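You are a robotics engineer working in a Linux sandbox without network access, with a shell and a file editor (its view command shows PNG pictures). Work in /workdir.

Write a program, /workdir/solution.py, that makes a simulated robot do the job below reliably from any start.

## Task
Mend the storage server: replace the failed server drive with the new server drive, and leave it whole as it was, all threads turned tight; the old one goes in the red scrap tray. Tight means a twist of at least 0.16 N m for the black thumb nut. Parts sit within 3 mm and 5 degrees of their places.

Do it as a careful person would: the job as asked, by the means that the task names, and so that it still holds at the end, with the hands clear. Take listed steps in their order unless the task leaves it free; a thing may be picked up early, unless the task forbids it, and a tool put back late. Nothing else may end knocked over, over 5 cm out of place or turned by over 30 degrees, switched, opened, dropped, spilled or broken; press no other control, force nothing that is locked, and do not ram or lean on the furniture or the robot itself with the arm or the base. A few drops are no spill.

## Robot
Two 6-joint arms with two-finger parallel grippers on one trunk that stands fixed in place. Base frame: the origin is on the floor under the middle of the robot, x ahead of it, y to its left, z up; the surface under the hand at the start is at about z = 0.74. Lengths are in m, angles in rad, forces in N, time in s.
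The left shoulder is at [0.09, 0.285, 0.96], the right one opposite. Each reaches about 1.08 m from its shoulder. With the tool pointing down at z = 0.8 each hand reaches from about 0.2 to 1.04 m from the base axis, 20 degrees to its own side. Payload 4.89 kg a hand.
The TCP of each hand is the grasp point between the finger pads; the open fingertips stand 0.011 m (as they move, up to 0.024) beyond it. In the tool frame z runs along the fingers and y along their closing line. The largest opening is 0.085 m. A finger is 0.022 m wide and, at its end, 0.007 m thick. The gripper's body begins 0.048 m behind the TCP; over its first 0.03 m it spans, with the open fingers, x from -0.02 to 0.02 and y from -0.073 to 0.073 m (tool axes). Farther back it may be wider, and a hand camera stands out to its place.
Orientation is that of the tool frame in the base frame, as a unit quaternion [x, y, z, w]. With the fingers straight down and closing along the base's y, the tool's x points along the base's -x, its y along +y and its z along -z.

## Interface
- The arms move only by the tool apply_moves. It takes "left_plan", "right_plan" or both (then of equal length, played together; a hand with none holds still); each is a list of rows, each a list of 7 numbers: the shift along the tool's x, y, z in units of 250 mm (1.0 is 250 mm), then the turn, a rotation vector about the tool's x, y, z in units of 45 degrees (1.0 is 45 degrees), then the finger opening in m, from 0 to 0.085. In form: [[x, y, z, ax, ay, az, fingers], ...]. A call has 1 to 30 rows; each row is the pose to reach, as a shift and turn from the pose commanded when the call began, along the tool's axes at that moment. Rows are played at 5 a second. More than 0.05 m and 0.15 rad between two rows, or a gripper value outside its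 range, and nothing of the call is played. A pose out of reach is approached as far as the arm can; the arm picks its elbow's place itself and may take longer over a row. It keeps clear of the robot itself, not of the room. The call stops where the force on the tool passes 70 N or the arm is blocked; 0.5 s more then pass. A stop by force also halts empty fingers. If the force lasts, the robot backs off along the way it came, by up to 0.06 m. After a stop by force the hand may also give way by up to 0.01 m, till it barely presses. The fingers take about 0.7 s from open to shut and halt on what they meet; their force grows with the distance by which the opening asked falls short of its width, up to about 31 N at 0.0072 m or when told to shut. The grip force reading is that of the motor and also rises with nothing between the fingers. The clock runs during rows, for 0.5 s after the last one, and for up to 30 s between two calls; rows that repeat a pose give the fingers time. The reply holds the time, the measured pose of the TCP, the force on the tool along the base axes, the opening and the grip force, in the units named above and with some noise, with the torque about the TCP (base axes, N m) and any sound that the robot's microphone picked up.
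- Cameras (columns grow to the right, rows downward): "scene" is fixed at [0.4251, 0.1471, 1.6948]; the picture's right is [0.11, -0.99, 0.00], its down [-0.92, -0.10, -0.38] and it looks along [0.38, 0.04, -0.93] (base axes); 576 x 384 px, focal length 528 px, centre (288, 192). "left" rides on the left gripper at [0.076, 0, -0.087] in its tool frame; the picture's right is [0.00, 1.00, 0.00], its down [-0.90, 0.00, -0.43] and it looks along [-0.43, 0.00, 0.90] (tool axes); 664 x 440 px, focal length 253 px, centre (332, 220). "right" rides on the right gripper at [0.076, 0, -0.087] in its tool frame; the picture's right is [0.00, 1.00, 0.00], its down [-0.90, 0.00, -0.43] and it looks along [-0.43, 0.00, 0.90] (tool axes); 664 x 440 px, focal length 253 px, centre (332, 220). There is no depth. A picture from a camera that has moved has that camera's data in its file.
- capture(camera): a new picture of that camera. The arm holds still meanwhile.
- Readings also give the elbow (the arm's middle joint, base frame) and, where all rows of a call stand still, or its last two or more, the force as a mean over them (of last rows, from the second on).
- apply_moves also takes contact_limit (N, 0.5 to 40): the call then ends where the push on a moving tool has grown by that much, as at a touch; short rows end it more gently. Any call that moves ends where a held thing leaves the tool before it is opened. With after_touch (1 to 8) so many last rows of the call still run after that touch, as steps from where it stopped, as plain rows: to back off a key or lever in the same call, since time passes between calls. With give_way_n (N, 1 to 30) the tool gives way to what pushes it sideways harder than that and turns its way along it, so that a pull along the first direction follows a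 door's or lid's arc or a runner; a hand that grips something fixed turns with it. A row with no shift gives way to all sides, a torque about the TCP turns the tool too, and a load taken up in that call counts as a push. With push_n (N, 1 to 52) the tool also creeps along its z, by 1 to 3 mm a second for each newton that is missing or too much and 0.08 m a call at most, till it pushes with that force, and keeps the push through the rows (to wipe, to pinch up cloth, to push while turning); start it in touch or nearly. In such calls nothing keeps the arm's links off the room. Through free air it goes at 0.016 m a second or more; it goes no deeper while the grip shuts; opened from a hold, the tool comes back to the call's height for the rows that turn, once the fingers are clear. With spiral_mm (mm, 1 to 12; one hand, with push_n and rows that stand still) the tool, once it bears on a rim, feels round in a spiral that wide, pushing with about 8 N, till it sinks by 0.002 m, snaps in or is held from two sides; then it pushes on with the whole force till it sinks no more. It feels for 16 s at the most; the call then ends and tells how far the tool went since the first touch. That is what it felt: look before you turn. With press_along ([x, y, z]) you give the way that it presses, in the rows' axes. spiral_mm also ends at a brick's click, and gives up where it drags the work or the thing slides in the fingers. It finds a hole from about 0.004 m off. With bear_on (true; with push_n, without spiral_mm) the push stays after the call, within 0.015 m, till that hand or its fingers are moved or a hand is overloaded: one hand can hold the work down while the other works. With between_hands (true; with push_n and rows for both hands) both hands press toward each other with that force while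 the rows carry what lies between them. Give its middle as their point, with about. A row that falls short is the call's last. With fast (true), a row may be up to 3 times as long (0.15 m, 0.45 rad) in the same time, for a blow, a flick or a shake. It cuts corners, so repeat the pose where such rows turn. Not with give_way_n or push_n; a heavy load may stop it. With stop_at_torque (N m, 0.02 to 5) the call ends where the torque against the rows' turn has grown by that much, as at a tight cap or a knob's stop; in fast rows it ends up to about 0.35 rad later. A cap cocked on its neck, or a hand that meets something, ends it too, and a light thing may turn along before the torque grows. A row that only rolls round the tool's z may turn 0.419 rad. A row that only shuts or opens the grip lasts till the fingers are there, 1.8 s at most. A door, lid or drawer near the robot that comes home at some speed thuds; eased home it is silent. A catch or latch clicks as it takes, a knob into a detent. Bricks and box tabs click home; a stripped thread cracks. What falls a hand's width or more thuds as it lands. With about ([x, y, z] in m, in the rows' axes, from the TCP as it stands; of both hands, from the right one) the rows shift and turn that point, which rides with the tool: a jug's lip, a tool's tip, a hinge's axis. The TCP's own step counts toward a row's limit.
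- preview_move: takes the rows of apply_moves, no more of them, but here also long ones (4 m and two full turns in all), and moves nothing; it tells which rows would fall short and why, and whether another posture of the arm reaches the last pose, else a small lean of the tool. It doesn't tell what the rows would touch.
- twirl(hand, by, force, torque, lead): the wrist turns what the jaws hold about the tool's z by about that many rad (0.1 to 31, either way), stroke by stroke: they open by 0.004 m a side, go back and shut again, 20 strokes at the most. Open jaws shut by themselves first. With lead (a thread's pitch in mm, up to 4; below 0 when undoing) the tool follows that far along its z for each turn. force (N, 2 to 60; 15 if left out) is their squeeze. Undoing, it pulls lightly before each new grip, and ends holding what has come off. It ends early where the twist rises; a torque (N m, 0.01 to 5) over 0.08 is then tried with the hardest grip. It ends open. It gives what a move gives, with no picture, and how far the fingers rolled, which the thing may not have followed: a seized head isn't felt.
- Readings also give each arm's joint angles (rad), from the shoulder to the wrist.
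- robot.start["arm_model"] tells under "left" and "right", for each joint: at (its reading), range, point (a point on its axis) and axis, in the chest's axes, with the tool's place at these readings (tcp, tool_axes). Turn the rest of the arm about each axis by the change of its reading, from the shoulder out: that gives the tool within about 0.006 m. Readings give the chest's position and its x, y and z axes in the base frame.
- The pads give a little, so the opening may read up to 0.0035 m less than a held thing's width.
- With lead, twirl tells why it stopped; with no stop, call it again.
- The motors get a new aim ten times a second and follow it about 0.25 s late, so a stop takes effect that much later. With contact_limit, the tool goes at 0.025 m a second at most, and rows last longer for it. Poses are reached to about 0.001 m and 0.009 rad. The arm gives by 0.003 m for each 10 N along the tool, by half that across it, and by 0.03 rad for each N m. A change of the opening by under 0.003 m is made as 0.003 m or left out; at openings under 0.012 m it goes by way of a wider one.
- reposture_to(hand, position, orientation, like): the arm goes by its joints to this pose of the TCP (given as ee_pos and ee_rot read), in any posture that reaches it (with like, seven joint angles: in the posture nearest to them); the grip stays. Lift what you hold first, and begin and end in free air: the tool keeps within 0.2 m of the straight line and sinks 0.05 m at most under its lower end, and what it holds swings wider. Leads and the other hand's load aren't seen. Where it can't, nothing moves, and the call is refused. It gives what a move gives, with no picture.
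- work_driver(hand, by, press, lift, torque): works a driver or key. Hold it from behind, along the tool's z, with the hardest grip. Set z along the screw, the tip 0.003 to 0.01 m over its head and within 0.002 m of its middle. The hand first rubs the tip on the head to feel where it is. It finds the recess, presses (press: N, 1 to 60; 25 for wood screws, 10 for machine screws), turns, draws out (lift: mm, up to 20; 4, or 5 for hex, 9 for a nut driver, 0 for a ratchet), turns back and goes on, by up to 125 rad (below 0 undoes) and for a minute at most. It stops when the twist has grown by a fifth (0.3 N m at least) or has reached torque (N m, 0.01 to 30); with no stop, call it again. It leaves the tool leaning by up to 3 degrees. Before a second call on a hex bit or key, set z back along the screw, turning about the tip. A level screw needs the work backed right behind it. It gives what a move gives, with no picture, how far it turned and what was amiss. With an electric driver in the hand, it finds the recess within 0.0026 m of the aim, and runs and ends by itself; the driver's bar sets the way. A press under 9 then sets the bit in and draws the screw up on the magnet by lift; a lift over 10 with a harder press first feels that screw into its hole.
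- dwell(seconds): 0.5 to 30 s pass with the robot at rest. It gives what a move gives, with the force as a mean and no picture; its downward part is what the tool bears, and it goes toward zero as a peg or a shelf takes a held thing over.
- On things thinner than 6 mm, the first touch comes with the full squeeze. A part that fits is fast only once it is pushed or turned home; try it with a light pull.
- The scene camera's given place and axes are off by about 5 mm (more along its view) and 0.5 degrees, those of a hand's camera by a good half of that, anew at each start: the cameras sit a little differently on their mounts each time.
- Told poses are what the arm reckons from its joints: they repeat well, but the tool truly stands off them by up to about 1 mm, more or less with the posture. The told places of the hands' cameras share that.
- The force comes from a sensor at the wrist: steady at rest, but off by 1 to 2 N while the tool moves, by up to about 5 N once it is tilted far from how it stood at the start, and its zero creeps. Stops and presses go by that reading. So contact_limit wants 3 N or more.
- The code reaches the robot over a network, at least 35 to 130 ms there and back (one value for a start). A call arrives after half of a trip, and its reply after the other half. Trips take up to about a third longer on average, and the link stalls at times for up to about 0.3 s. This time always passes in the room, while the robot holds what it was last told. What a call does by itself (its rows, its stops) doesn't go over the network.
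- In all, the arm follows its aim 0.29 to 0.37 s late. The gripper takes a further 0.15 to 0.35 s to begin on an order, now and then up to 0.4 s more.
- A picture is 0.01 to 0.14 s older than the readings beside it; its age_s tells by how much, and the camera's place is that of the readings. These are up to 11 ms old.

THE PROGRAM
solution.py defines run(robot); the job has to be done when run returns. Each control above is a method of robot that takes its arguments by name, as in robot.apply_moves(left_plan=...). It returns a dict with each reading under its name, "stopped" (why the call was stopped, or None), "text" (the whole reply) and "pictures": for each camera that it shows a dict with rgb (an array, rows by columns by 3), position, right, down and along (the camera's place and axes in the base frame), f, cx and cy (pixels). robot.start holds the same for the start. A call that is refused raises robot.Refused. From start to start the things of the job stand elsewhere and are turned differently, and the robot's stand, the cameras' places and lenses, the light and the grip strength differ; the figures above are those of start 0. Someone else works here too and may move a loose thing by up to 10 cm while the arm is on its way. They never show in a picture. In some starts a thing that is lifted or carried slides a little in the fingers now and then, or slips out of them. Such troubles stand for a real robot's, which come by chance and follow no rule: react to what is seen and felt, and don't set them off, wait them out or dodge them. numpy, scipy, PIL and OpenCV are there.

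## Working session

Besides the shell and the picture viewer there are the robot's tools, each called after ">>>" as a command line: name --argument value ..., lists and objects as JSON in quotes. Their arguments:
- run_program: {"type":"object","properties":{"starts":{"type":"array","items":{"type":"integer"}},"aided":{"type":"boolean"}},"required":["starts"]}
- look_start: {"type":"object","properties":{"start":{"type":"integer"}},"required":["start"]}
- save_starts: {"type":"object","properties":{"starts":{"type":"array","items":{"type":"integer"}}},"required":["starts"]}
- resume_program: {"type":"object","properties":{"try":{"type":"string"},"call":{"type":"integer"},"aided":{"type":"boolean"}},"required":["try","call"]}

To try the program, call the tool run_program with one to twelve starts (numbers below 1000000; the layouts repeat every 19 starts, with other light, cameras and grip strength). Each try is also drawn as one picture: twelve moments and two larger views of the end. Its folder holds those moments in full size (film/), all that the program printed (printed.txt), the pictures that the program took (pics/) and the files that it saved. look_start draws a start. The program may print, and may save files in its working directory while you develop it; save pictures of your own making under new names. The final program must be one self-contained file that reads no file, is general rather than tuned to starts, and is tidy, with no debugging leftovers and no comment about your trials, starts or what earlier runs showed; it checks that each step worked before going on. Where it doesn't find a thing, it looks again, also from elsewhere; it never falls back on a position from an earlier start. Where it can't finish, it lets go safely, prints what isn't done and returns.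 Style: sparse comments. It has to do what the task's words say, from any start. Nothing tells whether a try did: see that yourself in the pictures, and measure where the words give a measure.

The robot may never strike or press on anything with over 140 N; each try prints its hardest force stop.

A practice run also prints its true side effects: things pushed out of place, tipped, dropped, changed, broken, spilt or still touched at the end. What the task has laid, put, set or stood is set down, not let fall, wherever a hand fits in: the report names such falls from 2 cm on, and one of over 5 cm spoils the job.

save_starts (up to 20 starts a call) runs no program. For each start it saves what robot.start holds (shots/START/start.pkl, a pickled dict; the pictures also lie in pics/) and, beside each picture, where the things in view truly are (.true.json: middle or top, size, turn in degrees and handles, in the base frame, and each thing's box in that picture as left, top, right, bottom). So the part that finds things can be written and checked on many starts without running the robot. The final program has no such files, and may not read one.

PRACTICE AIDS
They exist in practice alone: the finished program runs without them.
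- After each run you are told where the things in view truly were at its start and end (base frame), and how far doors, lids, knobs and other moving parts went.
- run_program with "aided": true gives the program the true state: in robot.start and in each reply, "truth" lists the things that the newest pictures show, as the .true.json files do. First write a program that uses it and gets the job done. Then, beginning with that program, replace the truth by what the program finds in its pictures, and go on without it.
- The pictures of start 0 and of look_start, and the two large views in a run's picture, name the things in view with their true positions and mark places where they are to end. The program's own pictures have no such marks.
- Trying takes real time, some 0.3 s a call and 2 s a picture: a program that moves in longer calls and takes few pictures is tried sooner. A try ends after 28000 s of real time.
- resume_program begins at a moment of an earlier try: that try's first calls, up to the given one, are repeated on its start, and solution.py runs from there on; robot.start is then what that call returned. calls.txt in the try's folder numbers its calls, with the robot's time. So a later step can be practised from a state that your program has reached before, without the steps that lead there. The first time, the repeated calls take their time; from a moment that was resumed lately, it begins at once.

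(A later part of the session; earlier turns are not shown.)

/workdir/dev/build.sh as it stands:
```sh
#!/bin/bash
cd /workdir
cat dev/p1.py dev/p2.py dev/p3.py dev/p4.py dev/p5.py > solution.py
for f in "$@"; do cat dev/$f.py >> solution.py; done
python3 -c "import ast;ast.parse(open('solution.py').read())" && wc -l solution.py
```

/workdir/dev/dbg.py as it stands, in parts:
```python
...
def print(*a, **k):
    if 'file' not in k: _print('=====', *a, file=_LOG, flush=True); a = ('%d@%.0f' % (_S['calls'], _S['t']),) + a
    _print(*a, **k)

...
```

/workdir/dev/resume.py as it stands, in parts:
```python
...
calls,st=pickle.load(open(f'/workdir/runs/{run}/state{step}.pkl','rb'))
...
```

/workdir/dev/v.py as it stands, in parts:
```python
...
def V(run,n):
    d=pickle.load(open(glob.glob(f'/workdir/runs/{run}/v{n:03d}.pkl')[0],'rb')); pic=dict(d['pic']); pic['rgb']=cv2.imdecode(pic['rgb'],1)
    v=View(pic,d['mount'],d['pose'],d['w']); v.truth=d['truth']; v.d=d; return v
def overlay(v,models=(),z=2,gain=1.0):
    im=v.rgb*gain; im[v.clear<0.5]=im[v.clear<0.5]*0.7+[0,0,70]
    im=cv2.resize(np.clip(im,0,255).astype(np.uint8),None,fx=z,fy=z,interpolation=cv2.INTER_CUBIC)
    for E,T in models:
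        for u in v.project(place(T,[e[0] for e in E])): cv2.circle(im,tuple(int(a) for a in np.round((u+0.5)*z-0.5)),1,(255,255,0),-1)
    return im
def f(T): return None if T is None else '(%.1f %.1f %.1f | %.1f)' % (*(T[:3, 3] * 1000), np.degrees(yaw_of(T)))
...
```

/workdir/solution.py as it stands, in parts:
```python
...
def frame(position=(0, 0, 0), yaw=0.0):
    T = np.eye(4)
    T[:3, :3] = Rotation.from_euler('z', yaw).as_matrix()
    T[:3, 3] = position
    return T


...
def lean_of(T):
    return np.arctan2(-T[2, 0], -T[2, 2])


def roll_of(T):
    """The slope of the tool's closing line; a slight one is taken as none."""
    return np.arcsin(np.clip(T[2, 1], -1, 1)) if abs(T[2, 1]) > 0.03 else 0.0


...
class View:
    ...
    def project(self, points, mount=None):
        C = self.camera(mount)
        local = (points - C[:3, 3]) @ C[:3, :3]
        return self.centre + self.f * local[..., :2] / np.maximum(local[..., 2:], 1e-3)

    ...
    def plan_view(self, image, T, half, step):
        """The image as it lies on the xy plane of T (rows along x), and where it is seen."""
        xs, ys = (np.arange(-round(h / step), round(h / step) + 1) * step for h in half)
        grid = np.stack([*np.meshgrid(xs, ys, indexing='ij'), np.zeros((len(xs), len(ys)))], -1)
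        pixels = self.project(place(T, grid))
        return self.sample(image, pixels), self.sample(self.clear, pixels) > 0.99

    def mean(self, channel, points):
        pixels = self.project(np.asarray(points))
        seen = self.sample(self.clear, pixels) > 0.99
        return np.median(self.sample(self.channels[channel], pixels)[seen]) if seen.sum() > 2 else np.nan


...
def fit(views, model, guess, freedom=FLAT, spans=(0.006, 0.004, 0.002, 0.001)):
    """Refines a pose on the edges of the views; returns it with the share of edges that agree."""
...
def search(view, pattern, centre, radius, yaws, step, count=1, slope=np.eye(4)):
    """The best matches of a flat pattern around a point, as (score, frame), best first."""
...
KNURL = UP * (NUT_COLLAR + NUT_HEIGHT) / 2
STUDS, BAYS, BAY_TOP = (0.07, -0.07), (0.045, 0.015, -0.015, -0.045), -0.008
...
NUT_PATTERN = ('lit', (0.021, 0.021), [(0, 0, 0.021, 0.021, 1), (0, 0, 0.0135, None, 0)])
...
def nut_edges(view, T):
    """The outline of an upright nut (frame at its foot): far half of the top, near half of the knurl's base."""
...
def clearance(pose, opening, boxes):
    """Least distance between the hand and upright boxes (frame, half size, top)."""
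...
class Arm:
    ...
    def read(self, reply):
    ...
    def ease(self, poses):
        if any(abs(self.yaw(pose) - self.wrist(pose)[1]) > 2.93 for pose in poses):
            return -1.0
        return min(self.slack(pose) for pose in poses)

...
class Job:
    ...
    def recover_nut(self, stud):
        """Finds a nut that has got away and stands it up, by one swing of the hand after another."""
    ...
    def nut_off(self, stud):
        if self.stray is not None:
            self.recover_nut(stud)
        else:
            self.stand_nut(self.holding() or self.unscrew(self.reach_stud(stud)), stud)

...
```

View /workdir/tmp/a.png

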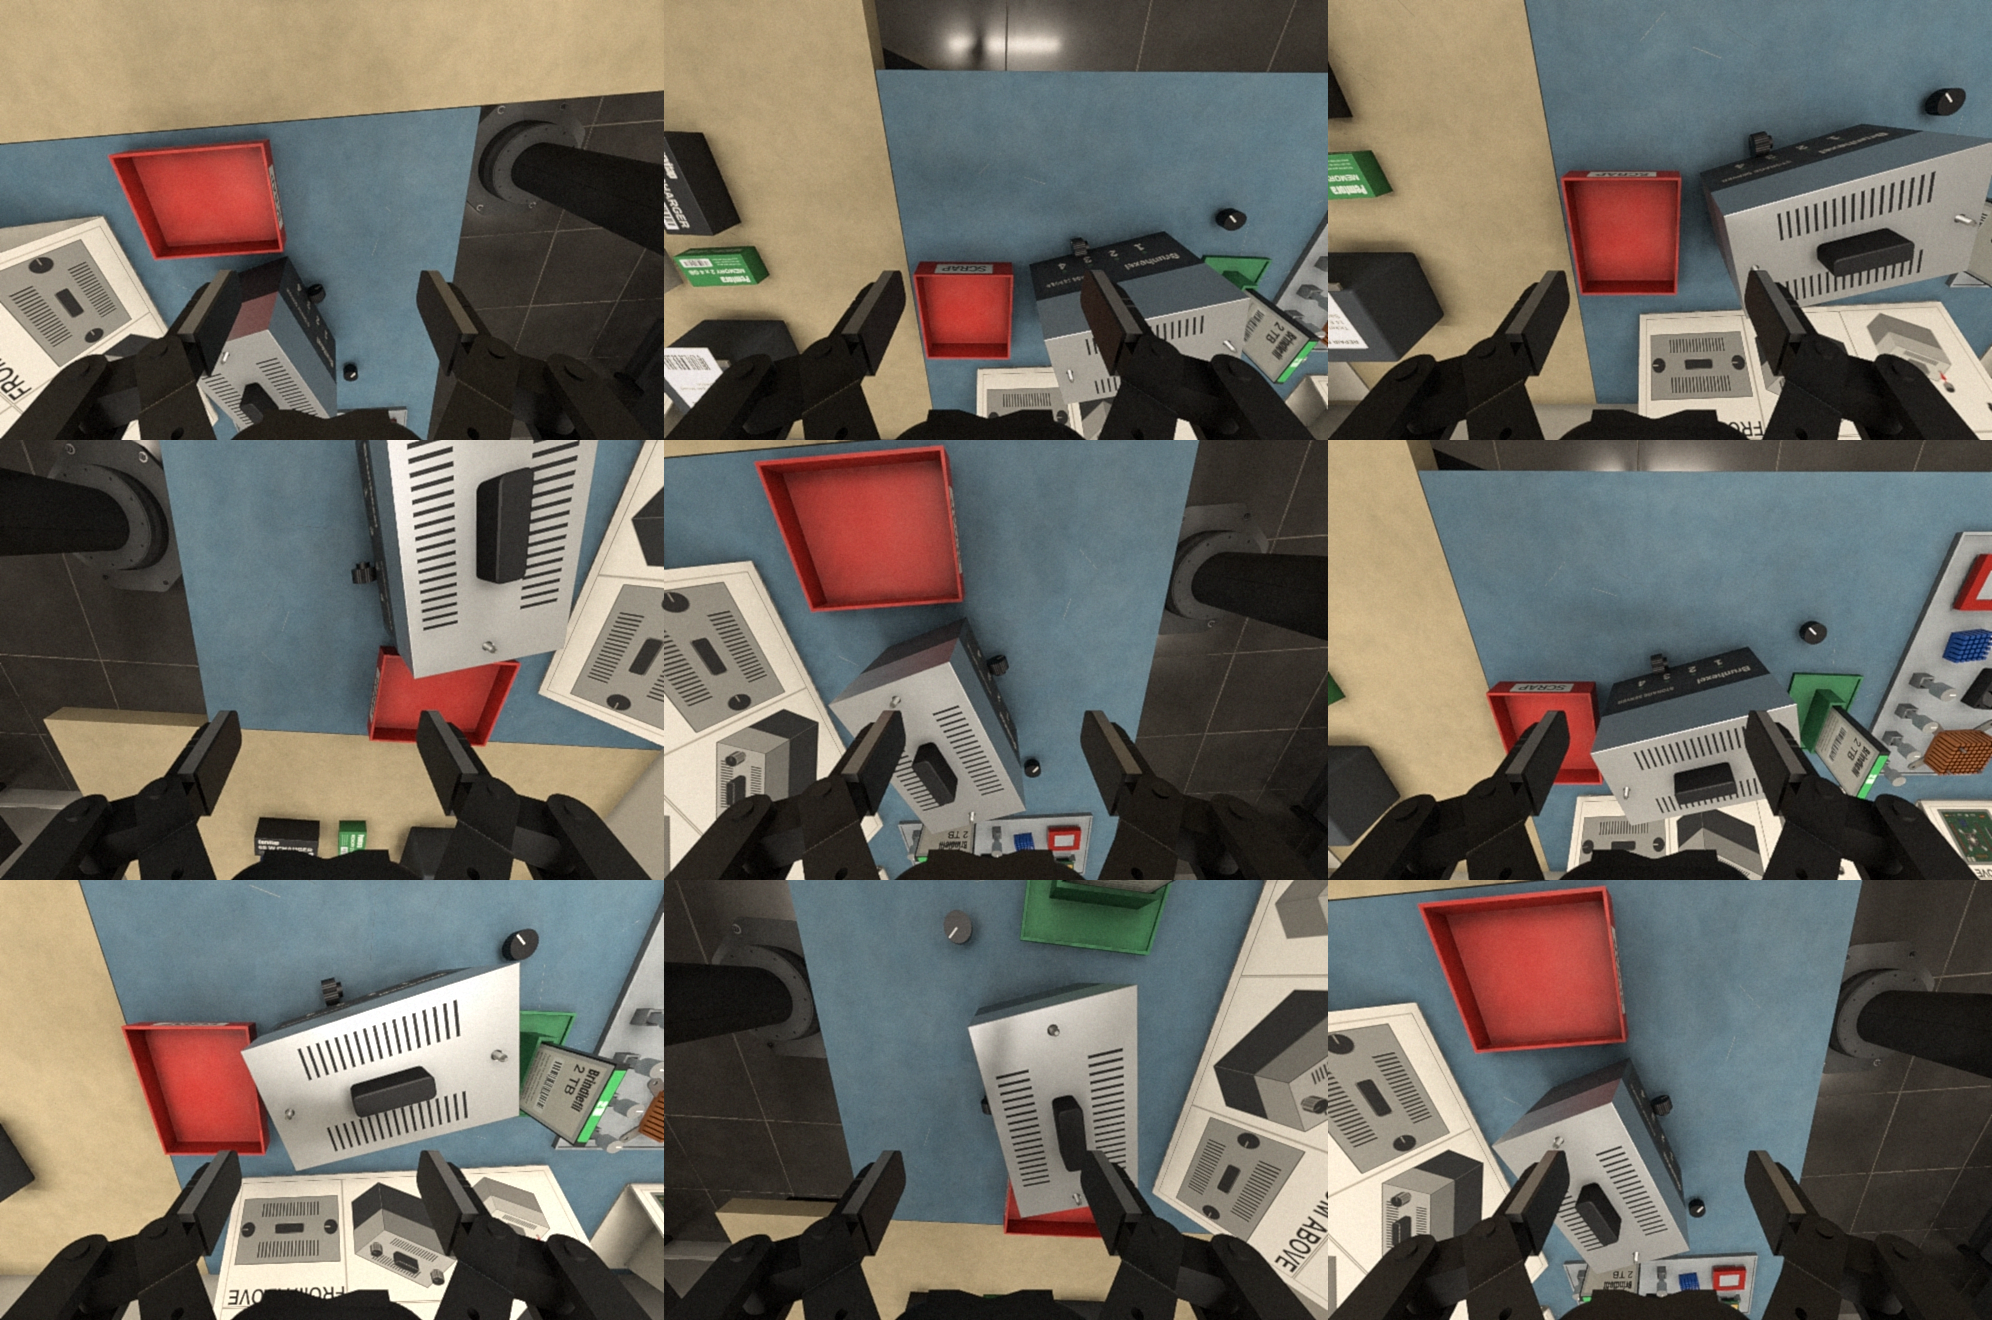

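```bash
cd /workdir; cat dev/dbg.py; cat dev/resume.py; cat dev/t16.py | head -40; cat dev/v.py; dev/build.sh dbg
```

```text
# ---------------------------------------------------------------- development logging
import pickle as _pk, sys as _sys
np.set_printoptions(precision=1, suppress=True, linewidth=200)
_S = dict(t=0, truth={}, n=0, calls=-2, step=0)
_LOG = open('log.txt', 'w')
def _p(*a):
    print('%4d %4.0f' % (_S['calls'], _S['t']), *a, file=_LOG, flush=True)
def _f(T):
    if T is None: return 'None'
    return '(%.1f %.1f %.1f | %.1f)' % (*(T[:3, 3] * 1000), np.degrees(yaw_of(T)))
_read = Arm.read
def _read2(self, reply):
    _S['t'] = reply.get('time', 0); _S['calls'] += 1
    try:
        return _read(self, reply)
    finally:
        extra = [l[:150] for l in reply.get('text', '').split('\n') if not l.startswith(('left', 'right', 'chest', 'time')) and l.strip()]
        extra = [l for l in extra if not l.startswith(('stops so far', 'strokes'))]
        extra = ['touch' if 'as much as was asked' in l else l for l in extra]
        tr = [t for t in reply.get('truth', []) if 'centre' in t and any(k in t['name'] for k in ('hood', 'drive', 'black')) and 'holder' not in t['name']]
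        if tr and self.squeeze > 5:
            t = min(tr, key=lambda t: np.linalg.norm(t['centre'] - place(self.pose, (0, 0, 0.03))))
            extra.insert(0, 'HELD %s %s tilt %s' % (t['name'][-5:], np.round(place(np.linalg.inv(self.pose), t['centre']) * 1000), t.get('tilt')))
        fr = _sys._getframe(1); names = []
        while fr and len(names) < 3:
            if fr.f_code.co_name not in ('play', '<lambda>') and not fr.f_code.co_name.startswith('_'): names.append(fr.f_code.co_name)
            fr = fr.f_back
        _p(self.hand[0], '<'.join(names), _f(self.pose), 'ln %.0f' % np.degrees(lean_of(self.pose)), 'F', np.array(reply[self.hand + '_contact_force']), 'w %.1f g %.0f' % (self.width * 1000, self.squeeze), *(extra if _S['calls'] > 0 else []))
Arm.read = _read2
class _Eye:
    def __init__(self, robot): self.robot = robot
    def capture(self, camera):
        self.r = self.robot.capture(camera=camera); return self.r
_look0 = Arm.look
def _look(self, **k):
    robot = self.robot; self.robot = eye = _Eye(robot)
    try: view = _look0(self, **k)
    finally: self.robot = robot
    r = eye.r; _S['calls'] += 1; _S['n'] += 1
    pic = r['pictures'][self.hand]
    _S['truth'] = r.get('truth', [])
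    ok, jpg = cv2.imencode('.png', pic['rgb'])
    _pk.dump(dict(pic={**pic, 'rgb': jpg}, hand=self.hand, pose=self.pose, w=self.width, mount=self.mount.copy(), truth=_S['truth'], call=_S['calls']), open('v%03d.pkl' % _S['n'], 'wb'))
    now = {}
    for t in _S['truth']:
        if 'centre' in t and any(k in t['name'] for k in ('server', 'black', 'scrap')) and 'leaf' not in t['name'] and not (t['name'] == 'server drive' and abs(t['centre'][2] - 0.8) < 0.0005):
            now['%s%s' % (t['name'].replace('server ', '').replace('black thumb ', '').replace('storage ', '').replace('red scrap ', '').replace(' ', '_'), '(%.0f %.0f %.0f|%.0f%s)' % (*(1000 * np.array(t['centre'])), t['yaw'] + 90, ' tilt %d' % t['tilt'] if t.get('tilt') else ''))] = 1
    _p('   LOOK v%03d' % _S['n'], ' '.join(k for k in now if k not in _S.setdefault('seen', {})))
    _S['seen'].update(now)
    return view
Arm.look = _look
def _wrap(name):
    fn = globals()[name]
    def w(*a, **k):
        r = fn(*a, **k)
        if name.startswith('held') and r is not None:
            d = np.linalg.inv(a[1]) @ r
            _p('     ', name, 'shift', d[:3, 3] * 1000, 'rot', np.degrees(Rotation.from_matrix(d[:3, :3]).as_rotvec()))
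        else:
            if name == 'see_hood' and r is not None and len(a) > 2:
                d = untwist(np.linalg.inv(a[1]) @ r); _p('      hood shift', d[:3] * 1000, np.degrees(d[3:]))
            _p('     ', name, [_f(T) for T in r] if isinstance(r, list) else _f(r), (a[2] * 1000) if name == 'calibrate' else '')
        return r
    globals()[name] = w
for _n in ('see_hood', 'see_case', 'see_spare', 'see_tray', 'see_nut', 'see_server', 'held_nut', 'held_drive', 'calibrate'):
    _wrap(_n)
_red = redness
def redness(*a):
    r = _red(*a); _p('      redness %.2f' % r); return r
_np = nut_posture
def nut_posture(views, point):
    r = _np(views, point)
    _p('      posture', point * 1000, '%.2f' % r[0], _f(r[1]), '' if r[1] is None else 'tilt %.0f' % np.degrees(tilt_of(r[1])))
    return r
_print = print
def print(*a, **k):
    if 'file' not in k: _print('=====', *a, file=_LOG, flush=True); a = ('%d@%.0f' % (_S['calls'], _S['t']),) + a
    _print(*a, **k)

_attempt = Job.attempt
def _attempt2(self, name, step, *more):
    _S['step'] += 1
    if _S['step'] < _S.get('from', 0): return True
    if _S['step'] == _S.get('from'):
        st = _pk.loads(__import__('zlib').decompress(__import__('base64').b64decode(_S['state'])))
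        for a, d in zip(self.arms, st.pop('arms')): a.__dict__.update(d)
        fl = st.pop('floor'); self.__dict__.update(st)
        if fl: self.floor = Floor([], fl[0]); self.floor.bare = fl[1]
    st = dict(self.__dict__, arms=[{k: v for k, v in a.__dict__.items() if k not in ('robot', 'load')} for a in self.arms], floor=self.floor and (self.floor.origin, self.floor.bare))
    _pk.dump((_S['calls'], st), open('state%d.pkl' % _S['step'], 'wb'))
    _print('===== step', _S['step'], name, file=_LOG, flush=True)
    def logged():
        try: step()
        except Exception as e:
            if not isinstance(e, Trouble): __import__('traceback').print_exc()
            raise
    return _attempt(self, name, logged, *more)
Job.attempt = _attempt2
import sys,pickle,zlib,base64,subprocess
run,step=sys.argv[1],int(sys.argv[2])
calls,st=pickle.load(open(f'/workdir/runs/{run}/state{step}.pkl','rb'))
open('/workdir/dev/state.py','w').write("\n_S.update({'from': %d, 'calls': %d, 'state': %r})\n"%(step,calls-2,base64.b64encode(zlib.compress(pickle.dumps(st)))))
subprocess.run(['/workdir/dev/build.sh','dbg','state']+sys.argv[3:]); print('call',calls)
exec(open('/workdir/dev/v.py').read().split("if __name__")[0])
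def load(run,step):
    calls,st=pickle.load(open(f'/workdir/runs/{run}/state{step}.pkl','rb'))
    job=Job.__new__(Job); job.balked=[]; job.arms=[]
    for d in st.pop('arms'):
        a=Arm.__new__(Arm); a.__dict__.update(d); a.load=None; job.arms.append(a)
    fl=st.pop('floor'); job.__dict__.update(st); job.floor=Floor([],fl[0]); job.floor.bare=fl[1]
    return job
if __name__=='__main__':
  job=load('025_start16',5)
  for p in ((0.6961,0.0511),(0.750,0.0495),(0.6885,-0.04)):
    nut=frame((*p,0.757))@twist([0,0,0,PI,0,0]); job.balked=[]
    for k in range(3):
        t=time.time(); b=[b for b in job.boxes() if not covers(*b[:2], nut[:3, 3])]
        arm,pose=job.best_pinch(pinches(nut),AJAR,b)
        print(arm.hand,f(pose),np.degrees(lean_of(pose)),clearance(pose,AJAR,b),place(np.linalg.inv(pose)@nut,KNURL)*1000,time.time()-t); job.balked.append(pose)
import pickle,sys,time,glob
exec(''.join(open(f'/workdir/dev/p{i}.py').read() for i in (1,2,3,4,5)))
sys.path.insert(0,'/workdir/dev'); from mont import mont
np.set_printoptions(precision=2,suppress=True,linewidth=170)
def V(run,n):
    d=pickle.load(open(glob.glob(f'/workdir/runs/{run}/v{n:03d}.pkl')[0],'rb')); pic=dict(d['pic']); pic['rgb']=cv2.imdecode(pic['rgb'],1)
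    v=View(pic,d['mount'],d['pose'],d['w']); v.truth=d['truth']; v.d=d; return v
def overlay(v,models=(),z=2,gain=1.0):
    im=v.rgb*gain; im[v.clear<0.5]=im[v.clear<0.5]*0.7+[0,0,70]
    im=cv2.resize(np.clip(im,0,255).astype(np.uint8),None,fx=z,fy=z,interpolation=cv2.INTER_CUBIC)
    for E,T in models:
        for u in v.project(place(T,[e[0] for e in E])): cv2.circle(im,tuple(int(a) for a in np.round((u+0.5)*z-0.5)),1,(255,255,0),-1)
    return im
def f(T): return None if T is None else '(%.1f %.1f %.1f | %.1f)' % (*(T[:3, 3] * 1000), np.degrees(yaw_of(T)))
if __name__=='__main__' and len(sys.argv)>2:
    ims=[]
    for a in sys.argv[3:]:
        run,ns=a.split(':')
        ims+=[V(run,int(n)).rgb.astype(np.uint8) for n in ns.split(',')]
    mont(ims,'/workdir/tmp/a.png',int(sys.argv[1]),float(sys.argv[2]))
1645 solution.py
```

>>> run_program --starts '[81,92]' --aided false

```text
start 81: the program ran to its end; ended at 21 s after 17 calls; force stops 0; side effects: none; picture: runs/032_start81/film.png
truly, at the start (base frame, m): storage server middle [0.789, 0.004, 0.804], turned -73.0 degrees; server hood middle [0.789, 0.004, 0.844], turned -73.0 degrees; server drive middle [0.813, 0.171, 0.794], turned -92.0 degrees; black thumb nut middle [0.768, 0.071, 0.867], turned -73.0 degrees; black thumb nut middle [0.81, -0.062, 0.867], turned -73.0 degrees; red scrap tray top [0.84, -0.173, 0.744], turned -90.0 degrees; socket frame middle [0.644, 0.307, 0.751], turned -90.0 degrees; tall thumb nut middle [0.758, 0.283, 0.763], turned 90.0 degrees; blue heat sink middle [0.712, 0.313, 0.752], turned -82.0 degrees; processor middle [0.642, 0.389, 0.755], turned 0.0 degrees; charger box middle [0.658, -0.464, 0.757], turned -2.0 degrees; gold heat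 sink middle [0.704, 0.387, 0.756], turned -94.0 degrees; tall thumb nut middle [0.803, 0.283, 0.763], turned 90.0 degrees; cooler tray middle [0.76, 0.343, 0.748], turned -90.0 degrees; cooler fan middle [0.77, 0.379, 0.751], turned -95.0 degrees; drive holder middle [0.813, 0.171, 0.757], turned -92.0 degrees
truly, at the end (base frame, m): storage server middle [0.789, 0.004, 0.804], turned -73.0 degrees; server hood middle [0.789, 0.004, 0.844], turned -73.0 degrees; server drive middle [0.813, 0.171, 0.794], turned -92.0 degrees; black thumb nut middle [0.768, 0.071, 0.867], turned -73.0 degrees; black thumb nut middle [0.81, -0.062, 0.867], turned -73.0 degrees; red scrap tray top [0.84, -0.173, 0.744], turned -90.0 degrees; charger box middle [0.658, -0.464, 0.757], turned -2.0 degrees; processor middle [0.642, 0.389, 0.755], turned 0.0 degrees; mouse box middle [0.658, -0.559, 0.758], turned 3.0 degrees; socket frame middle [0.644, 0.307, 0.751], turned -90.0 degrees; gold heat sink middle [0.704, 0.387, 0.756], turned -94.0 degrees
Traceback (most recent call last):
  File "solution.py", line 1640, in logged
    try: step()
         ~~~~^^
  File "solution.py", line 962, in survey
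    views = [arm.look() for arm in self.arms]
             ~~~~~~~~^^
  File "solution.py", line 1596, in _look
    _S['seen'].update(now)
    ~~^^^^^^^^
KeyError: 'seen'
3@4 finding the parts: 'seen'
Traceback (most recent call last):
  File "solution.py", line 1640, in logged
    try: step()
         ~~~~^^
  File "solution.py", line 962, in survey
    views = [arm.look() for arm in self.arms]
             ~~~~~~~~^^
  File "solution.py", line 1596, in _look
    _S['seen'].update(now)
    ~~^^^^^^^^
KeyError: 'seen'
6@6 finding the parts: 'seen'
Traceback (most recent call last):
  File "solution.py", line 1640, in logged
    try: step()
         ~~~~^^
  File "solution.py", line 962, in survey
    views = [arm.look() for arm in self.arms]
             ~~~~~~~~^^
  File "solution.py", line 1596, in _look
    _S['seen'].update(now)
    ~~^^^^^^^^
KeyError: 'seen'
9@9 finding the parts: 'seen'
Traceback (most recent call last):
  File "solution.py", line 1640, in logged
    try: step()
         ~~~~^^
  File "solution.py", line 962, in survey
    views = [arm.look() for arm in self.arms]
             ~~~~~~~~^^
  File "solution.py", line 1596, in _look
    _S['seen'].update(now)
    ~~^^^^^^^^
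KeyError: 'seen'
12@12 finding the parts: 'seen'
Traceback (most recent call last):
  File "solution.py", line 1640, in logged
    try: step()
         ~~~~^^
  File "solution.py", line 962, in survey
    views = [arm.look() for arm in self.arms]
             ~~~~~~~~^^
  File "solution.py", line 1596, in _look
    _S['seen'].update(now)
    ~~^^^^^^^^
KeyError: 'seen'
15@15 finding the parts: 'seen'
17@21 Not done: finding the parts, checking the left camera, checking the right camera, finding free bench, taking off nut 1, taking off nut 2, taking off the hood, finding the failed drive, scrapping the failed drive, fitting the new drive, checking the drives, putting on the hood, tightening nut 1, tightening nut 2

start 92: the program ran to its end; ended at 22 s after 17 calls; force stops 0; side effects: none; picture: runs/032_start92/film.png
truly, at the start (base frame, m): storage server middle [0.751, -0.047, 0.804], turned -94.0 degrees; server hood middle [0.751, -0.047, 0.844], turned -94.0 degrees; server drive middle [0.582, 0.054, 0.794], turned -59.0 degrees; black thumb nut middle [0.756, 0.023, 0.867], turned -94.0 degrees; black thumb nut middle [0.746, -0.117, 0.867], turned -94.0 degrees; red scrap tray top [0.74, -0.223, 0.744], turned -90.0 degrees; drive holder middle [0.582, 0.054, 0.757], turned -59.0 degrees; tall thumb nut middle [0.658, 0.233, 0.763], turned 90.0 degrees; socket frame middle [0.544, 0.257, 0.751], turned -90.0 degrees; blue heat sink middle [0.612, 0.263, 0.752], turned -82.0 degrees; tall thumb nut middle [0.703, 0.233, 0.763], turned 90.0 degrees; processor middle [0.542, 0.339, 0.755], turned 0.0 degrees; cooler tray middle [0.66, 0.293, 0.748], turned -90.0 degrees; tall thumb nut middle [0.748, 0.233, 0.763], turned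 90.0 degrees; gold heat sink middle [0.604, 0.337, 0.756], turned -94.0 degrees; cooler fan middle [0.67, 0.329, 0.751], turned -95.0 degrees
truly, at the end (base frame, m): storage server middle [0.751, -0.047, 0.804], turned -94.0 degrees; server hood middle [0.751, -0.047, 0.844], turned -94.0 degrees; server drive middle [0.582, 0.054, 0.794], turned -59.0 degrees; black thumb nut middle [0.756, 0.023, 0.867], turned -94.0 degrees; black thumb nut middle [0.746, -0.117, 0.867], turned -94.0 degrees; red scrap tray top [0.74, -0.223, 0.744], turned -90.0 degrees; charger box middle [0.558, -0.514, 0.757], turned -2.0 degrees; processor middle [0.542, 0.339, 0.755], turned 0.0 degrees; mouse box middle [0.558, -0.609, 0.758], turned 3.0 degrees; gold heat sink middle [0.604, 0.337, 0.756], turned -94.0 degrees; memory box middle [0.668, -0.529, 0.75], turned -87.0 degrees; socket frame middle [0.544, 0.257, 0.751], turned -90.0 degrees; mainboard middle [0.675, 0.545, 0.762], turned -90.0 degrees; cooler fan middle [0.67, 0.329, 0.751], turned -95.0 degrees; blue heat sink middle [0.612, 0.263, 0.752], turned -82.0 degrees; fan box middle [0.673, -0.634, 0.753], turned -95.0 degrees
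Traceback (most recent call last):
  File "solution.py", line 1640, in logged
    try: step()
         ~~~~^^
  File "solution.py", line 962, in survey
    views = [arm.look() for arm in self.arms]
             ~~~~~~~~^^
  File "solution.py", line 1596, in _look
    _S['seen'].update(now)
    ~~^^^^^^^^
KeyError: 'seen'
3@4 finding the parts: 'seen'
Traceback (most recent call last):
  File "solution.py", line 1640, in logged
    try: step()
         ~~~~^^
  File "solution.py", line 962, in survey
    views = [arm.look() for arm in self.arms]
             ~~~~~~~~^^
  File "solution.py", line 1596, in _look
    _S['seen'].update(now)
    ~~^^^^^^^^
KeyError: 'seen'
6@7 finding the parts: 'seen'
Traceback (most recent call last):
  File "solution.py", line 1640, in logged
    try: step()
         ~~~~^^
  File "solution.py", line 962, in survey
    views = [arm.look() for arm in self.arms]
             ~~~~~~~~^^
  File "solution.py", line 1596, in _look
    _S['seen'].update(now)
    ~~^^^^^^^^
KeyError: 'seen'
9@10 finding the parts: 'seen'
Traceback (most recent call last):
  File "solution.py", line 1640, in logged
    try: step()
         ~~~~^^
  File "solution.py", line 962, in survey
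    views = [arm.look() for arm in self.arms]
             ~~~~~~~~^^
  File "solution.py", line 1596, in _look
    _S['seen'].update(now)
    ~~^^^^^^^^
KeyError: 'seen'
12@13 finding the parts: 'seen'
Traceback (most recent call last):
  File "solution.py", line 1640, in logged
    try: step()
         ~~~~^^
  File "solution.py", line 962, in survey
    views = [arm.look() for arm in self.arms]
             ~~~~~~~~^^
  File "solution.py", line 1596, in _look
    _S['seen'].update(now)
    ~~^^^^^^^^
KeyError: 'seen'
15@16 finding the parts: 'seen'
17@22 Not done: finding the parts, checking the left camera, checking the right camera, finding free bench, taking off nut 1, taking off nut 2, taking off the hood, finding the failed drive, scrapping the failed drive, fitting the new drive, checking the drives, putting on the hood, tightening nut 1, tightening nut 2
```

```bash
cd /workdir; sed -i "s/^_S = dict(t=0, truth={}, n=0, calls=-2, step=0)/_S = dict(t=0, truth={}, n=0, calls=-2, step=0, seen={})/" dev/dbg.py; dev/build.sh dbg
```

```text
1645 solution.py
```

>>> run_program --starts '[81,92]' --aided true

```text
start 81: the program ran to its end; ended at 926 s after 266 calls; force stops 0; side effects: none; picture: runs/033_start81/film.png
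truly, at the start (base frame, m): storage server middle [0.789, 0.004, 0.804], turned -73.0 degrees; server hood middle [0.789, 0.004, 0.844], turned -73.0 degrees; server drive middle [0.813, 0.171, 0.794], turned -92.0 degrees; black thumb nut middle [0.768, 0.071, 0.867], turned -73.0 degrees; black thumb nut middle [0.81, -0.062, 0.867], turned -73.0 degrees; red scrap tray top [0.84, -0.173, 0.744], turned -90.0 degrees; socket frame middle [0.644, 0.307, 0.751], turned -90.0 degrees; tall thumb nut middle [0.758, 0.283, 0.763], turned 90.0 degrees; blue heat sink middle [0.712, 0.313, 0.752], turned -82.0 degrees; processor middle [0.642, 0.389, 0.755], turned 0.0 degrees; charger box middle [0.658, -0.464, 0.757], turned -2.0 degrees; gold heat sink middle [0.704, 0.387, 0.756], turned -94.0 degrees; tall thumb nut middle [0.803, 0.283, 0.763], turned 90.0 degrees; cooler tray middle [0.76, 0.343, 0.748], turned -90.0 degrees; cooler fan middle [0.77, 0.379, 0.751], turned -95.0 degrees; drive holder middle [0.813, 0.171, 0.757], turned -92.0 degrees
truly, at the end (base frame, m): storage server middle [0.789, 0.004, 0.804], turned -73.0 degrees; server hood middle [0.657, -0.014, 0.774], turned -73.0 degrees; server drive middle [0.776, 0.047, 0.8], turned -73.0 degrees; server drive middle [0.785, 0.019, 0.8], turned -73.0 degrees; server drive middle [0.894, 0.108, 0.775], turned -90.0 degrees; server drive middle [0.802, -0.039, 0.8], turned -73.0 degrees; black thumb nut middle [0.649, 0.148, 0.749], turned -48.0 degrees; black thumb nut middle [0.707, -0.134, 0.749], turned -135.0 degrees; failed server drive middle [0.837, -0.168, 0.749], turned 176.0 degrees; red scrap tray top [0.843, -0.172, 0.744], turned -90.0 degrees; charger box middle [0.658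, -0.464, 0.757], turned -2.0 degrees; processor middle [0.642, 0.389, 0.755], turned 0.0 degrees; mouse box middle [0.658, -0.559, 0.758], turned 3.0 degrees; socket frame middle [0.644, 0.307, 0.751], turned -90.0 degrees; gold heat sink middle [0.704, 0.387, 0.756], turned -94.0 degrees
53@270 taking off nut 1: the nut slipped out of the fingers
216@864 fitting the new drive: the new drive slipped out of the fingers
229@880 fitting the new drive: it is not to be seen
241@894 fitting the new drive: it is not to be seen
253@908 fitting the new drive: it is not to be seen
265@923 fitting the new drive: it is not to be seen
266@926 Not done: fitting the new drive, checking the drives, putting on the hood, tightening nut 1, tightening nut 2

start 92: the program ran to its end; ended at 1305 s after 285 calls; force stops 0; side effects: none; picture: runs/033_start92/film.png
truly, at the start (base frame, m): storage server middle [0.751, -0.047, 0.804], turned -94.0 degrees; server hood middle [0.751, -0.047, 0.844], turned -94.0 degrees; server drive middle [0.582, 0.054, 0.794], turned -59.0 degrees; black thumb nut middle [0.756, 0.023, 0.867], turned -94.0 degrees; black thumb nut middle [0.746, -0.117, 0.867], turned -94.0 degrees; red scrap tray top [0.74, -0.223, 0.744], turned -90.0 degrees; drive holder middle [0.582, 0.054, 0.757], turned -59.0 degrees; tall thumb nut middle [0.658, 0.233, 0.763], turned 90.0 degrees; socket frame middle [0.544, 0.257, 0.751], turned -90.0 degrees; blue heat sink middle [0.612, 0.263, 0.752], turned -82.0 degrees; tall thumb nut middle [0.703, 0.233, 0.763], turned 90.0 degrees; processor middle [0.542, 0.339, 0.755], turned 0.0 degrees; cooler tray middle [0.66, 0.293, 0.748], turned -90.0 degrees; tall thumb nut middle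 [0.748, 0.233, 0.763], turned 90.0 degrees; gold heat sink middle [0.604, 0.337, 0.756], turned -94.0 degrees; cooler fan middle [0.67, 0.329, 0.751], turned -95.0 degrees
truly, at the end (base frame, m): storage server middle [0.75, -0.047, 0.804], turned -94.0 degrees; server hood middle [0.75, -0.047, 0.844], turned -94.0 degrees; black thumb nut middle [0.755, 0.023, 0.867], turned 122.0 degrees; black thumb nut middle [0.746, -0.117, 0.867], turned -160.0 degrees; failed server drive middle [0.736, -0.228, 0.749], turned 170.0 degrees; red scrap tray top [0.742, -0.223, 0.744], turned -90.0 degrees; charger box middle [0.558, -0.514, 0.757], turned -2.0 degrees; processor middle [0.542, 0.339, 0.755], turned 0.0 degrees; mouse box middle [0.558, -0.609, 0.758], turned 3.0 degrees; gold heat sink middle [0.604, 0.337, 0.756], turned -94.0 degrees; memory box middle [0.668, -0.529, 0.75], turned -87.0 degrees; socket frame middle [0.544, 0.257, 0.751], turned -90.0 degrees; mainboard middle [0.675, 0.545, 0.762], turned -90.0 degrees; cooler fan middle [0.67, 0.329, 0.751], turned -95.0 degrees; blue heat sink middle [0.612, 0.263, 0.752], turned -82.0 degrees; fan box middle [0.673, -0.634, 0.753], turned -95.0 degrees
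56@287 taking off nut 1: the nut does not stand upright
160@723 scrapping the failed drive: the failed drive is not seen in the tray
285@1305 The server is mended.
```

```bash
cd /workdir; dev/build.sh; dev/L 033_start81 195 222 200 | grep -v "posture\|hood shift"; echo; dev/L 033_start92 44 62 200 | grep -v "hood shift"; echo;  dev/L 033_start92 150 168 200 | grep -v "posture\|hood shift"
```

```text
1545 solution.py
 195 819 r move<lower<lay_drive (843.4 -167.9 895.7 | 6.8) ln 29 F [ 0.4 0.9 -0.1] w 69.9 g 31 HELD drive [ 0. -0. 52.] tilt 29
 196 822 r move<lower<lay_drive (843.4 -168.5 856.0 | 6.8) ln 29 F [0.7 0.7 0.2] w 69.9 g 32 HELD drive [ 0. 0. 52.] tilt 29
 197 822 LOOK v052 failed_drive(868 -165 810|97 tilt 29)
 197 822 redness 1.00
 198 826 r move<touch<lay_drive (843.4 -168.5 835.2 | 6.8) ln 29 F [0.4 1.2 0.9] w 69.9 g 32 HELD drive [ 0. 1. 52.] tilt 29 touch
 199 831 r lay_drive<drive_out<logged (793.7 -173.2 769.3 | 6.9) ln 29 F [-0.7 1.7 3.9] w 69.9 g 32 HELD drive [-31. -0. 34.] tilt 83
 200 833 r jaws<lay_drive<drive_out (793.6 -173.3 769.1 | 6.9) ln 30 F [0.9 0.8 1.2] w 80.3 g 0
 201 836 r move<rise<travel (794.6 -172.9 929.1 | 6.4) ln 29 F [ 0. 0.6 -0.1] w 80.3 g 0
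 202 838 r move<travel<sight (880.6 -172.9 928.5 | -0.1) F [-0.4 -0.1 -0.3] w 80.3 g 0
 203 838 LOOK v053 failed_drive(837 -168 749|266 tilt 90) tray(843 -172 754|0)
 203 838 see_tray (841.9 -172.6 768.2 | -0.4) 
 204 838 LOOK v054 
 204 838 redness 0.47
 205 843 r move<travel<park (451.1 -468.1 1102.1 | -0.1) F [0. 0.1 0.1] w 80.3 g 0
 206 847 l move<travel<sight (812.4 171.2 928.1 | 0.3) ln 11 F [ 0.7 0.3 -0.1] w 30.4 g 0
 207 847 LOOK v055 
 207 847 see_spare (812.7 169.7 844.2 | -2.0) 
 208 851 l move<lower<approach (813.7 171.8 880.1 | -1.7) ln 11 F [ 0.9 0.4 -0.1] w 30.4 g 0
 209 852 l move<approach<pick_spare (813.7 171.8 880.1 | -1.7) ln 11 F [ 0.7 0.1 -0.2] w 30.4 g 0
 210 852 LOOK v056 
 210 852 see_spare (812.9 170.1 844.2 | -2.0) 
 211 853 l move<approach<pick_spare (813.7 170.7 881.2 | -2.2) ln 11 F [ 0.1 0.1 -0.2] w 30.4 g 0
 212 856 l move<lower<approach (813.2 170.8 846.1 | -2.2) ln 11 F [ 0.6 -0.3 -0.3] w 30.4 g 0
 213 858 l jaws<grasp<pick_spare (813.2 170.7 846.3 | -2.1) ln 12 F [ 0.8 -0.8 0.4] w 9.6 g 31 HELD drive [11. 0. 51.] tilt 0
 214 860 l move<pick_spare<drive_in (812.9 170.9 895.9 | -2.1) ln 11 F [ 0.6 0.3 -1.8] w 9.6 g 32 HELD drive [11. -0. 51.] tilt 0
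 215 862 l move<rise<travel (812.8 170.9 988.2 | -2.1) ln 11 F [ 0.5 -0.3 -2.1] w 9.6 g 31 HELD drive [12. 1. 58.] tilt 1
 216 864 l move<travel<measure_drive (747.0 60.5 987.9 | 8.0) ln 12 F [ 0.7 0.3 -0.3] w 0.0 g 23 HELD drive [ 13. -18. 189.] tilt 0 heard: thud stopped in row 6 (left hand): the held thing left the to
 217 866 l jaws<release<back_off (746.9 60.1 988.0 | 8.0) ln 12 F [ 0.7 0.3 -0.2] w 14.8 g 0
 218 868 l move<travel<sight (812.8 169.9 930.1 | -2.2) ln 12 F [ 0.5 -0.1 -0.4] w 29.9 g 0
 219 868 LOOK v057 drive(894 108 775|0 tilt 90)
 219 868 see_spare None 
 220 870 l move<travel<look_around (812.3 170.2 1010.1 | -0.1) F [0. 0.1 0. ] w 29.9 g 0
 221 870 LOOK v058 
 221 870 see_spare None 
 222 872 l move<travel<look_around (783.0 270.1 1009.9 | 28.5) F [ 0.4 -0.4 -0.2] w 29.9 g 0

 44 165 l twirl<unscrew<nut_off (755.4 23.2 889.5 | 127.0) F [-0.1 -0.1 0.9] w 35.6 g 0 fingers rolled: -15.533
 45 229 l twirl<unscrew<nut_off (755.6 23.5 891.9 | 126.7) F [-0.4 0.4 0.5] w 35.6 g 0 fingers rolled: -12.566
 46 261 l twirl<unscrew<nut_off (756.0 22.9 897.8 | 126.4) F [-0.3 0. 0.2] w 23.2 g 29 HELD b nut [-1. 1. 21.] tilt 1 fingers rolled: -6.283 stopped: it has come off its thread and is still held
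 47 263 l move<is_caught<unscrew (755.9 22.8 909.8 | 126.4) F [ 0.1 0.2 -0.4] w 23.2 g 30 HELD b nut [-1. 1. 21.] tilt 0
 48 265 l move<rise<travel (755.8 22.9 930.3 | 126.4) F [0.2 0.1 0.1] w 23.2 g 30 HELD b nut [-1. 1. 21.] tilt 0
 49 270 l move<travel<set_down (705.9 84.8 930.0 | -34.4) F [ 0.8 -0.5 0.7] w 23.2 g 30 HELD b nut [-1. -1. 21.] tilt 1
 50 273 l move<travel<set_down (690.8 105.4 930.7 | -86.1) F [ 0.2 -0.2 0.7] w 23.2 g 30 HELD b nut [-1. 0. 31.] tilt 1
 51 278 l move<lower<set_down (690.4 104.9 844.3 | -86.0) F [0.2 0.3 1.1] w 23.2 g 30 HELD b nut [-1. -0. 30.] tilt 1
 52 282 l move<lower<set_down (690.9 105.0 786.3 | -86.0) F [-0.5 -0.1 0.7] w 23.2 g 30 HELD b nut [-1. 0. 30.] tilt 1
 53 284 l move<touch<set_down (690.6 105.0 779.4 | -86.0) F [ 0.2 -0.1 1.8] w 23.2 g 30 HELD b nut [-1. 0. 30.] tilt 1 touch
 54 285 l jaws<set_down<put_nut (690.6 105.0 779.4 | -86.0) F [0. 0. 1.2] w 40.0 g 0
 55 287 l move<put_nut<stand_nut (690.3 105.1 819.5 | -86.0) F [-0.1 0.2 0.1] w 40.0 g 0
 56 287 LOOK v016 nut(690 104 749|259)
 56 287 see_nut None 
 57 290 l move<rise<back_off (690.5 104.3 930.2 | -86.0) F [0.4 0. 0.3] w 40.0 g 0
 58 295 l move<travel<look_about (691.0 58.2 930.0 | 71.8) F [-0.3 0.3 0.7] w 85.3 g 0
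 59 297 l move<travel<look_about (690.3 54.2 929.7 | 85.9) F [ 0.3 -0.6 0.9] w 85.3 g 0
 60 297 LOOK v017 
 61 300 l move<travel<look_about (640.6 104.5 929.8 | 0.1) F [-0.1 -0.1 0.7] w 85.3 g 0
 62 300 LOOK v018 

 150 698 r move<lower<lay_drive (743.8 -227.6 894.8 | 173.0) ln -29 F [ 0.9 -1.1 0.3] w 69.9 g 30 HELD drive [ 0. -0. 47.] tilt 29
 151 701 r move<lower<lay_drive (743.7 -228.6 855.6 | 173.0) ln -29 F [ 0.3 -0.5 0.7] w 69.9 g 30 HELD drive [ 0. -0. 46.] tilt 29
 152 701 LOOK v035 failed_drive(766 -231 815|83 tilt 29)
 152 701 redness 1.00
 153 706 r move<touch<lay_drive (743.6 -228.0 829.9 | 173.0) ln -29 F [ 1. -0.4 1.9] w 69.9 g 30 HELD drive [ 0. -1. 46.] tilt 29 touch
 154 711 r lay_drive<drive_out<logged (699.7 -223.3 768.5 | 173.0) ln -29 F [-0.5 -0.3 4.7] w 69.9 g 30 HELD drive [26. 0. 30.] tilt 83
 155 714 r jaws<lay_drive<drive_out (699.5 -223.5 768.2 | 173.1) ln -29 F [ 0.9 -1. 1.6] w 80.5 g 0
 156 716 r move<rise<travel (701.3 -223.4 929.3 | 173.1) ln -29 F [ 0.8 -0.6 1.1] w 80.5 g 0
 157 722 r move<travel<sight (774.3 -223.7 929.1 | 14.5) ln -3 F [0.7 0.8 0.6] w 80.5 g 0
 158 723 r move<travel<sight (780.6 -222.9 929.2 | -0.1) F [-0.1 0.6 0.1] w 80.5 g 0
 159 723 LOOK v036 failed_drive(736 -228 749|260 tilt 90) tray(742 -223 754|0)
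 159 723 see_tray (741.9 -223.6 767.8 | -0.2) 
 160 723 LOOK v037 
 160 723 redness 0.82
 161 728 r move<travel<park (451.5 -470.6 1100.7 | -0.1) F [0.7 1.7 0.3] w 80.5 g 0
 162 733 l move<travel<sight (731.1 -164.1 936.2 | -0.1) F [-0.4 0.9 1.6] w 85.3 g 0
 163 735 l move<travel<sight (724.5 -173.3 929.8 | -0.1) F [0.4 0.7 0.7] w 85.3 g 0
 164 735 LOOK v038 
 164 735 see_tray (742.2 -222.8 767.8 | 0.0) 
 165 735 LOOK v039 
 165 735 redness 0.56
 166 741 l move<travel<park (449.5 469.9 1098.8 | -0.1) F [-0.7 1. 0. ] w 85.3 g 0
 167 745 r move<travel<sight (582.2 55.4 929.4 | 30.2) ln 11 F [0.8 0.5 1.4] w 30.0 g 0
 168 745 LOOK v040 
 168 745 see_spare (582.1 54.1 843.8 | 30.7) 
```

```bash
cd /workdir; python3 dev/v.py 3 0.95 033_start92:16,37,39 033_start81:57,58,59
```

```text
(no output)
```

View /workdir/tmp/a.png

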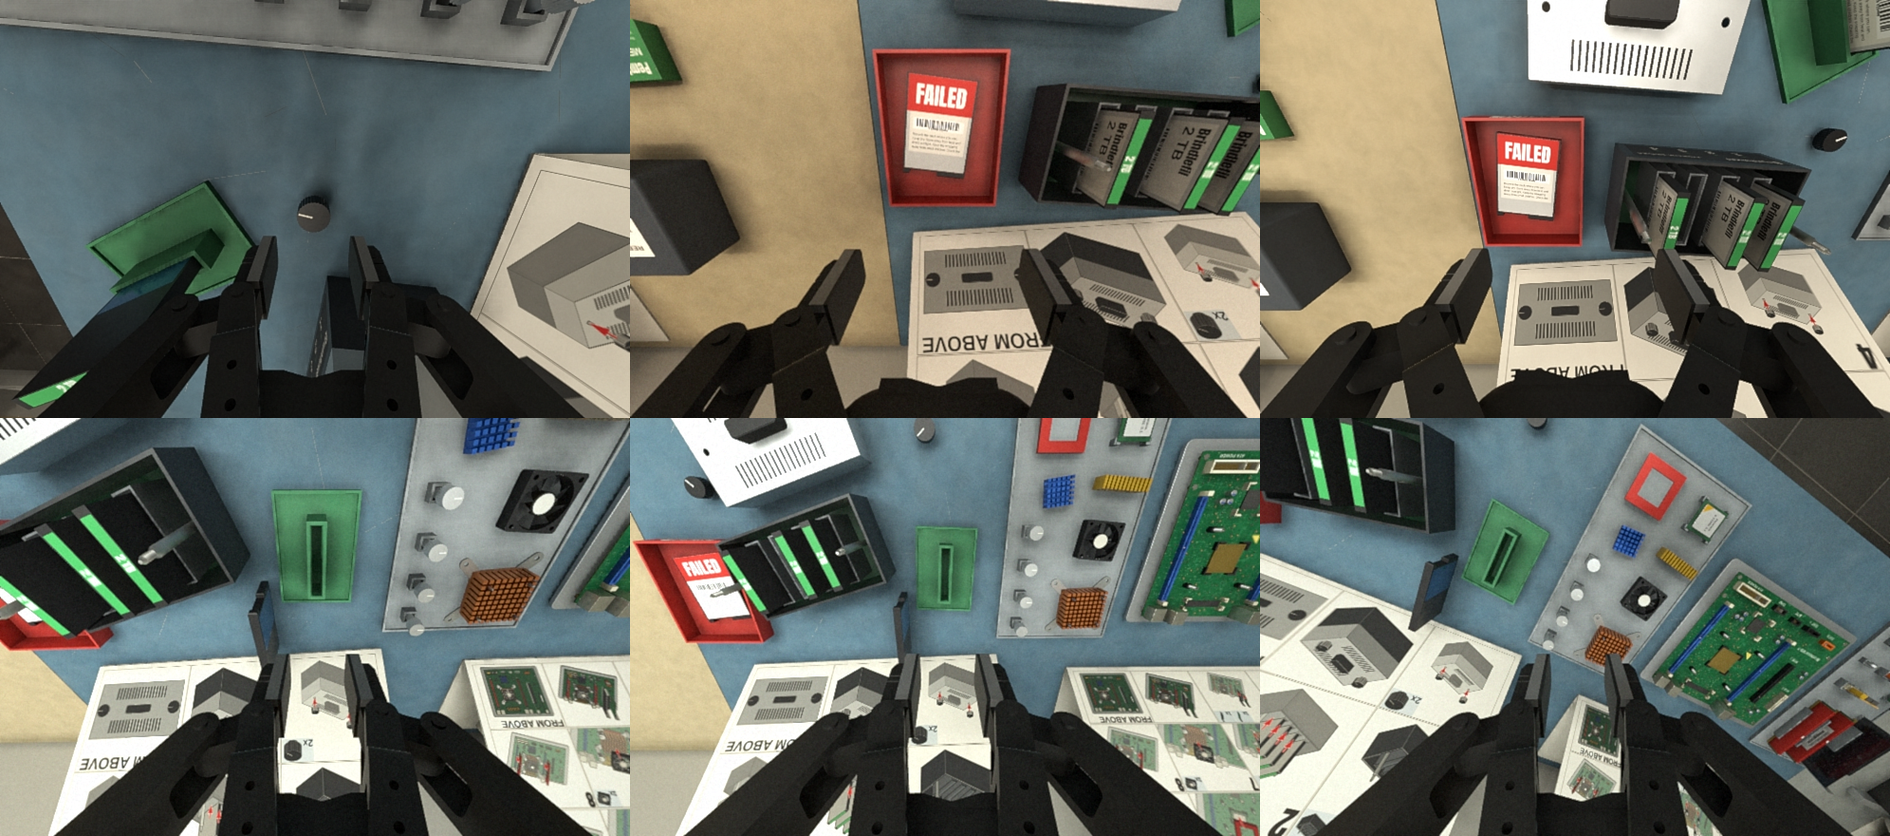

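```bash
cd /workdir; cat > /tmp/t.py <<'E'
exec(open('/workdir/dev/v.py').read().split("if __name__")[0])
v=V('033_start92',16); g=frame((0.6906,0.105,0.74))
for s,T in search(v, NUT_PATTERN, g[:3, 3] + KNURL, 0.01, [0], 0.0015):
    T = frame(-KNURL) @ T
    T2, share = fit([v], nut_edges(v, T), T, (0.03, 0.03) + (1e-5,) * 4, (0.004, 0.002, 0.001))
    print(s,f(T),share,f(T2))
im=overlay(v,[(nut_edges(v,T2),T2)],z=6,gain=1.5); u=v.project(T2[:3,3])*6
cv2.imwrite('tmp/a.png',im[int(u[1])-250:int(u[1])+250,int(u[0])-250:int(u[0])+250,::-1])
for n in (35,37,39):
    v=V('033_start92',n); T=frame((0.742,-0.223,0.754))
    rgb,seen=v.plan_view(v.rgb,T,(0.05,0.035),0.002)
    red=rgb[...,0]-(rgb[...,1]+rgb[...,2])/2
    print(n,np.percentile(red[seen],[5,25,50,75,95]),np.percentile((red/(rgb.mean(-1)+10))[seen],[5,25,50,75,95]))
E
python3 /tmp/t.py
cat > dev/x.py <<'E'

_S['from'] = 6
def _nut_off(self, stud):
    self.nuts = {STUDS[0]: frame((0.697, 0.135, self.bench))}
    self.stray = frame((0.74, -0.04, self.bench))
    for a in self.arms: a.read(a.robot.start); a.opening = a.width
    Job.nut_off = _nut_off0
    self.recover_nut(stud)
_nut_off0 = Job.nut_off
Job.nut_off = _nut_off
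_steps = Job.steps
def _steps2(self):
    s = _steps(self)[:6]
    s[5] = (s[5][0], lambda: self.nut_off(STUDS[1]))
    return s
Job.steps = _steps2
_bp = Job.best_pinch
def _bp2(self, c, o, b):
    arm, pose = _bp(self, c, o, b)
    _p('     PINCH', arm.hand, _f(pose), 'ln %.0f roll %.0f room %.1f ease %.3f' % (np.degrees(lean_of(pose)), np.degrees(roll_of(pose)), 1000 * clearance(pose, o, b), arm.ease([pose])))
    return arm, pose
Job.best_pinch = _bp2
E
python3 dev/resume.py 033_start81 6 x; python3 - <<'E'
import re
s=open('/workdir/solution.py').read()
s=s.replace("for a, d in zip(self.arms, st.pop('arms')): a.__dict__.update(d)","for a, d in zip(self.arms, st.pop('arms')): a.mount[:] = d['mount']")
open('/workdir/solution.py','w').write(s)
E
```

```text
0.7222037 (695.1 115.5 740.0 | -0.0) 0.35714285714285715 (694.1 114.2 740.0 | -0.0)
35 [ 22.18  28.52  66.75 107.11 139.41] [0.13 0.16 0.55 1.09 1.67]
37 [ 11.38  21.14  29.78  79.84 160.92] [0.05 0.11 0.14 0.81 1.24]
39 [  4.78  15.52  21.22  87.84 165.38] [0.02 0.07 0.1  0.92 1.3 ]
1669 solution.py
call 132
```

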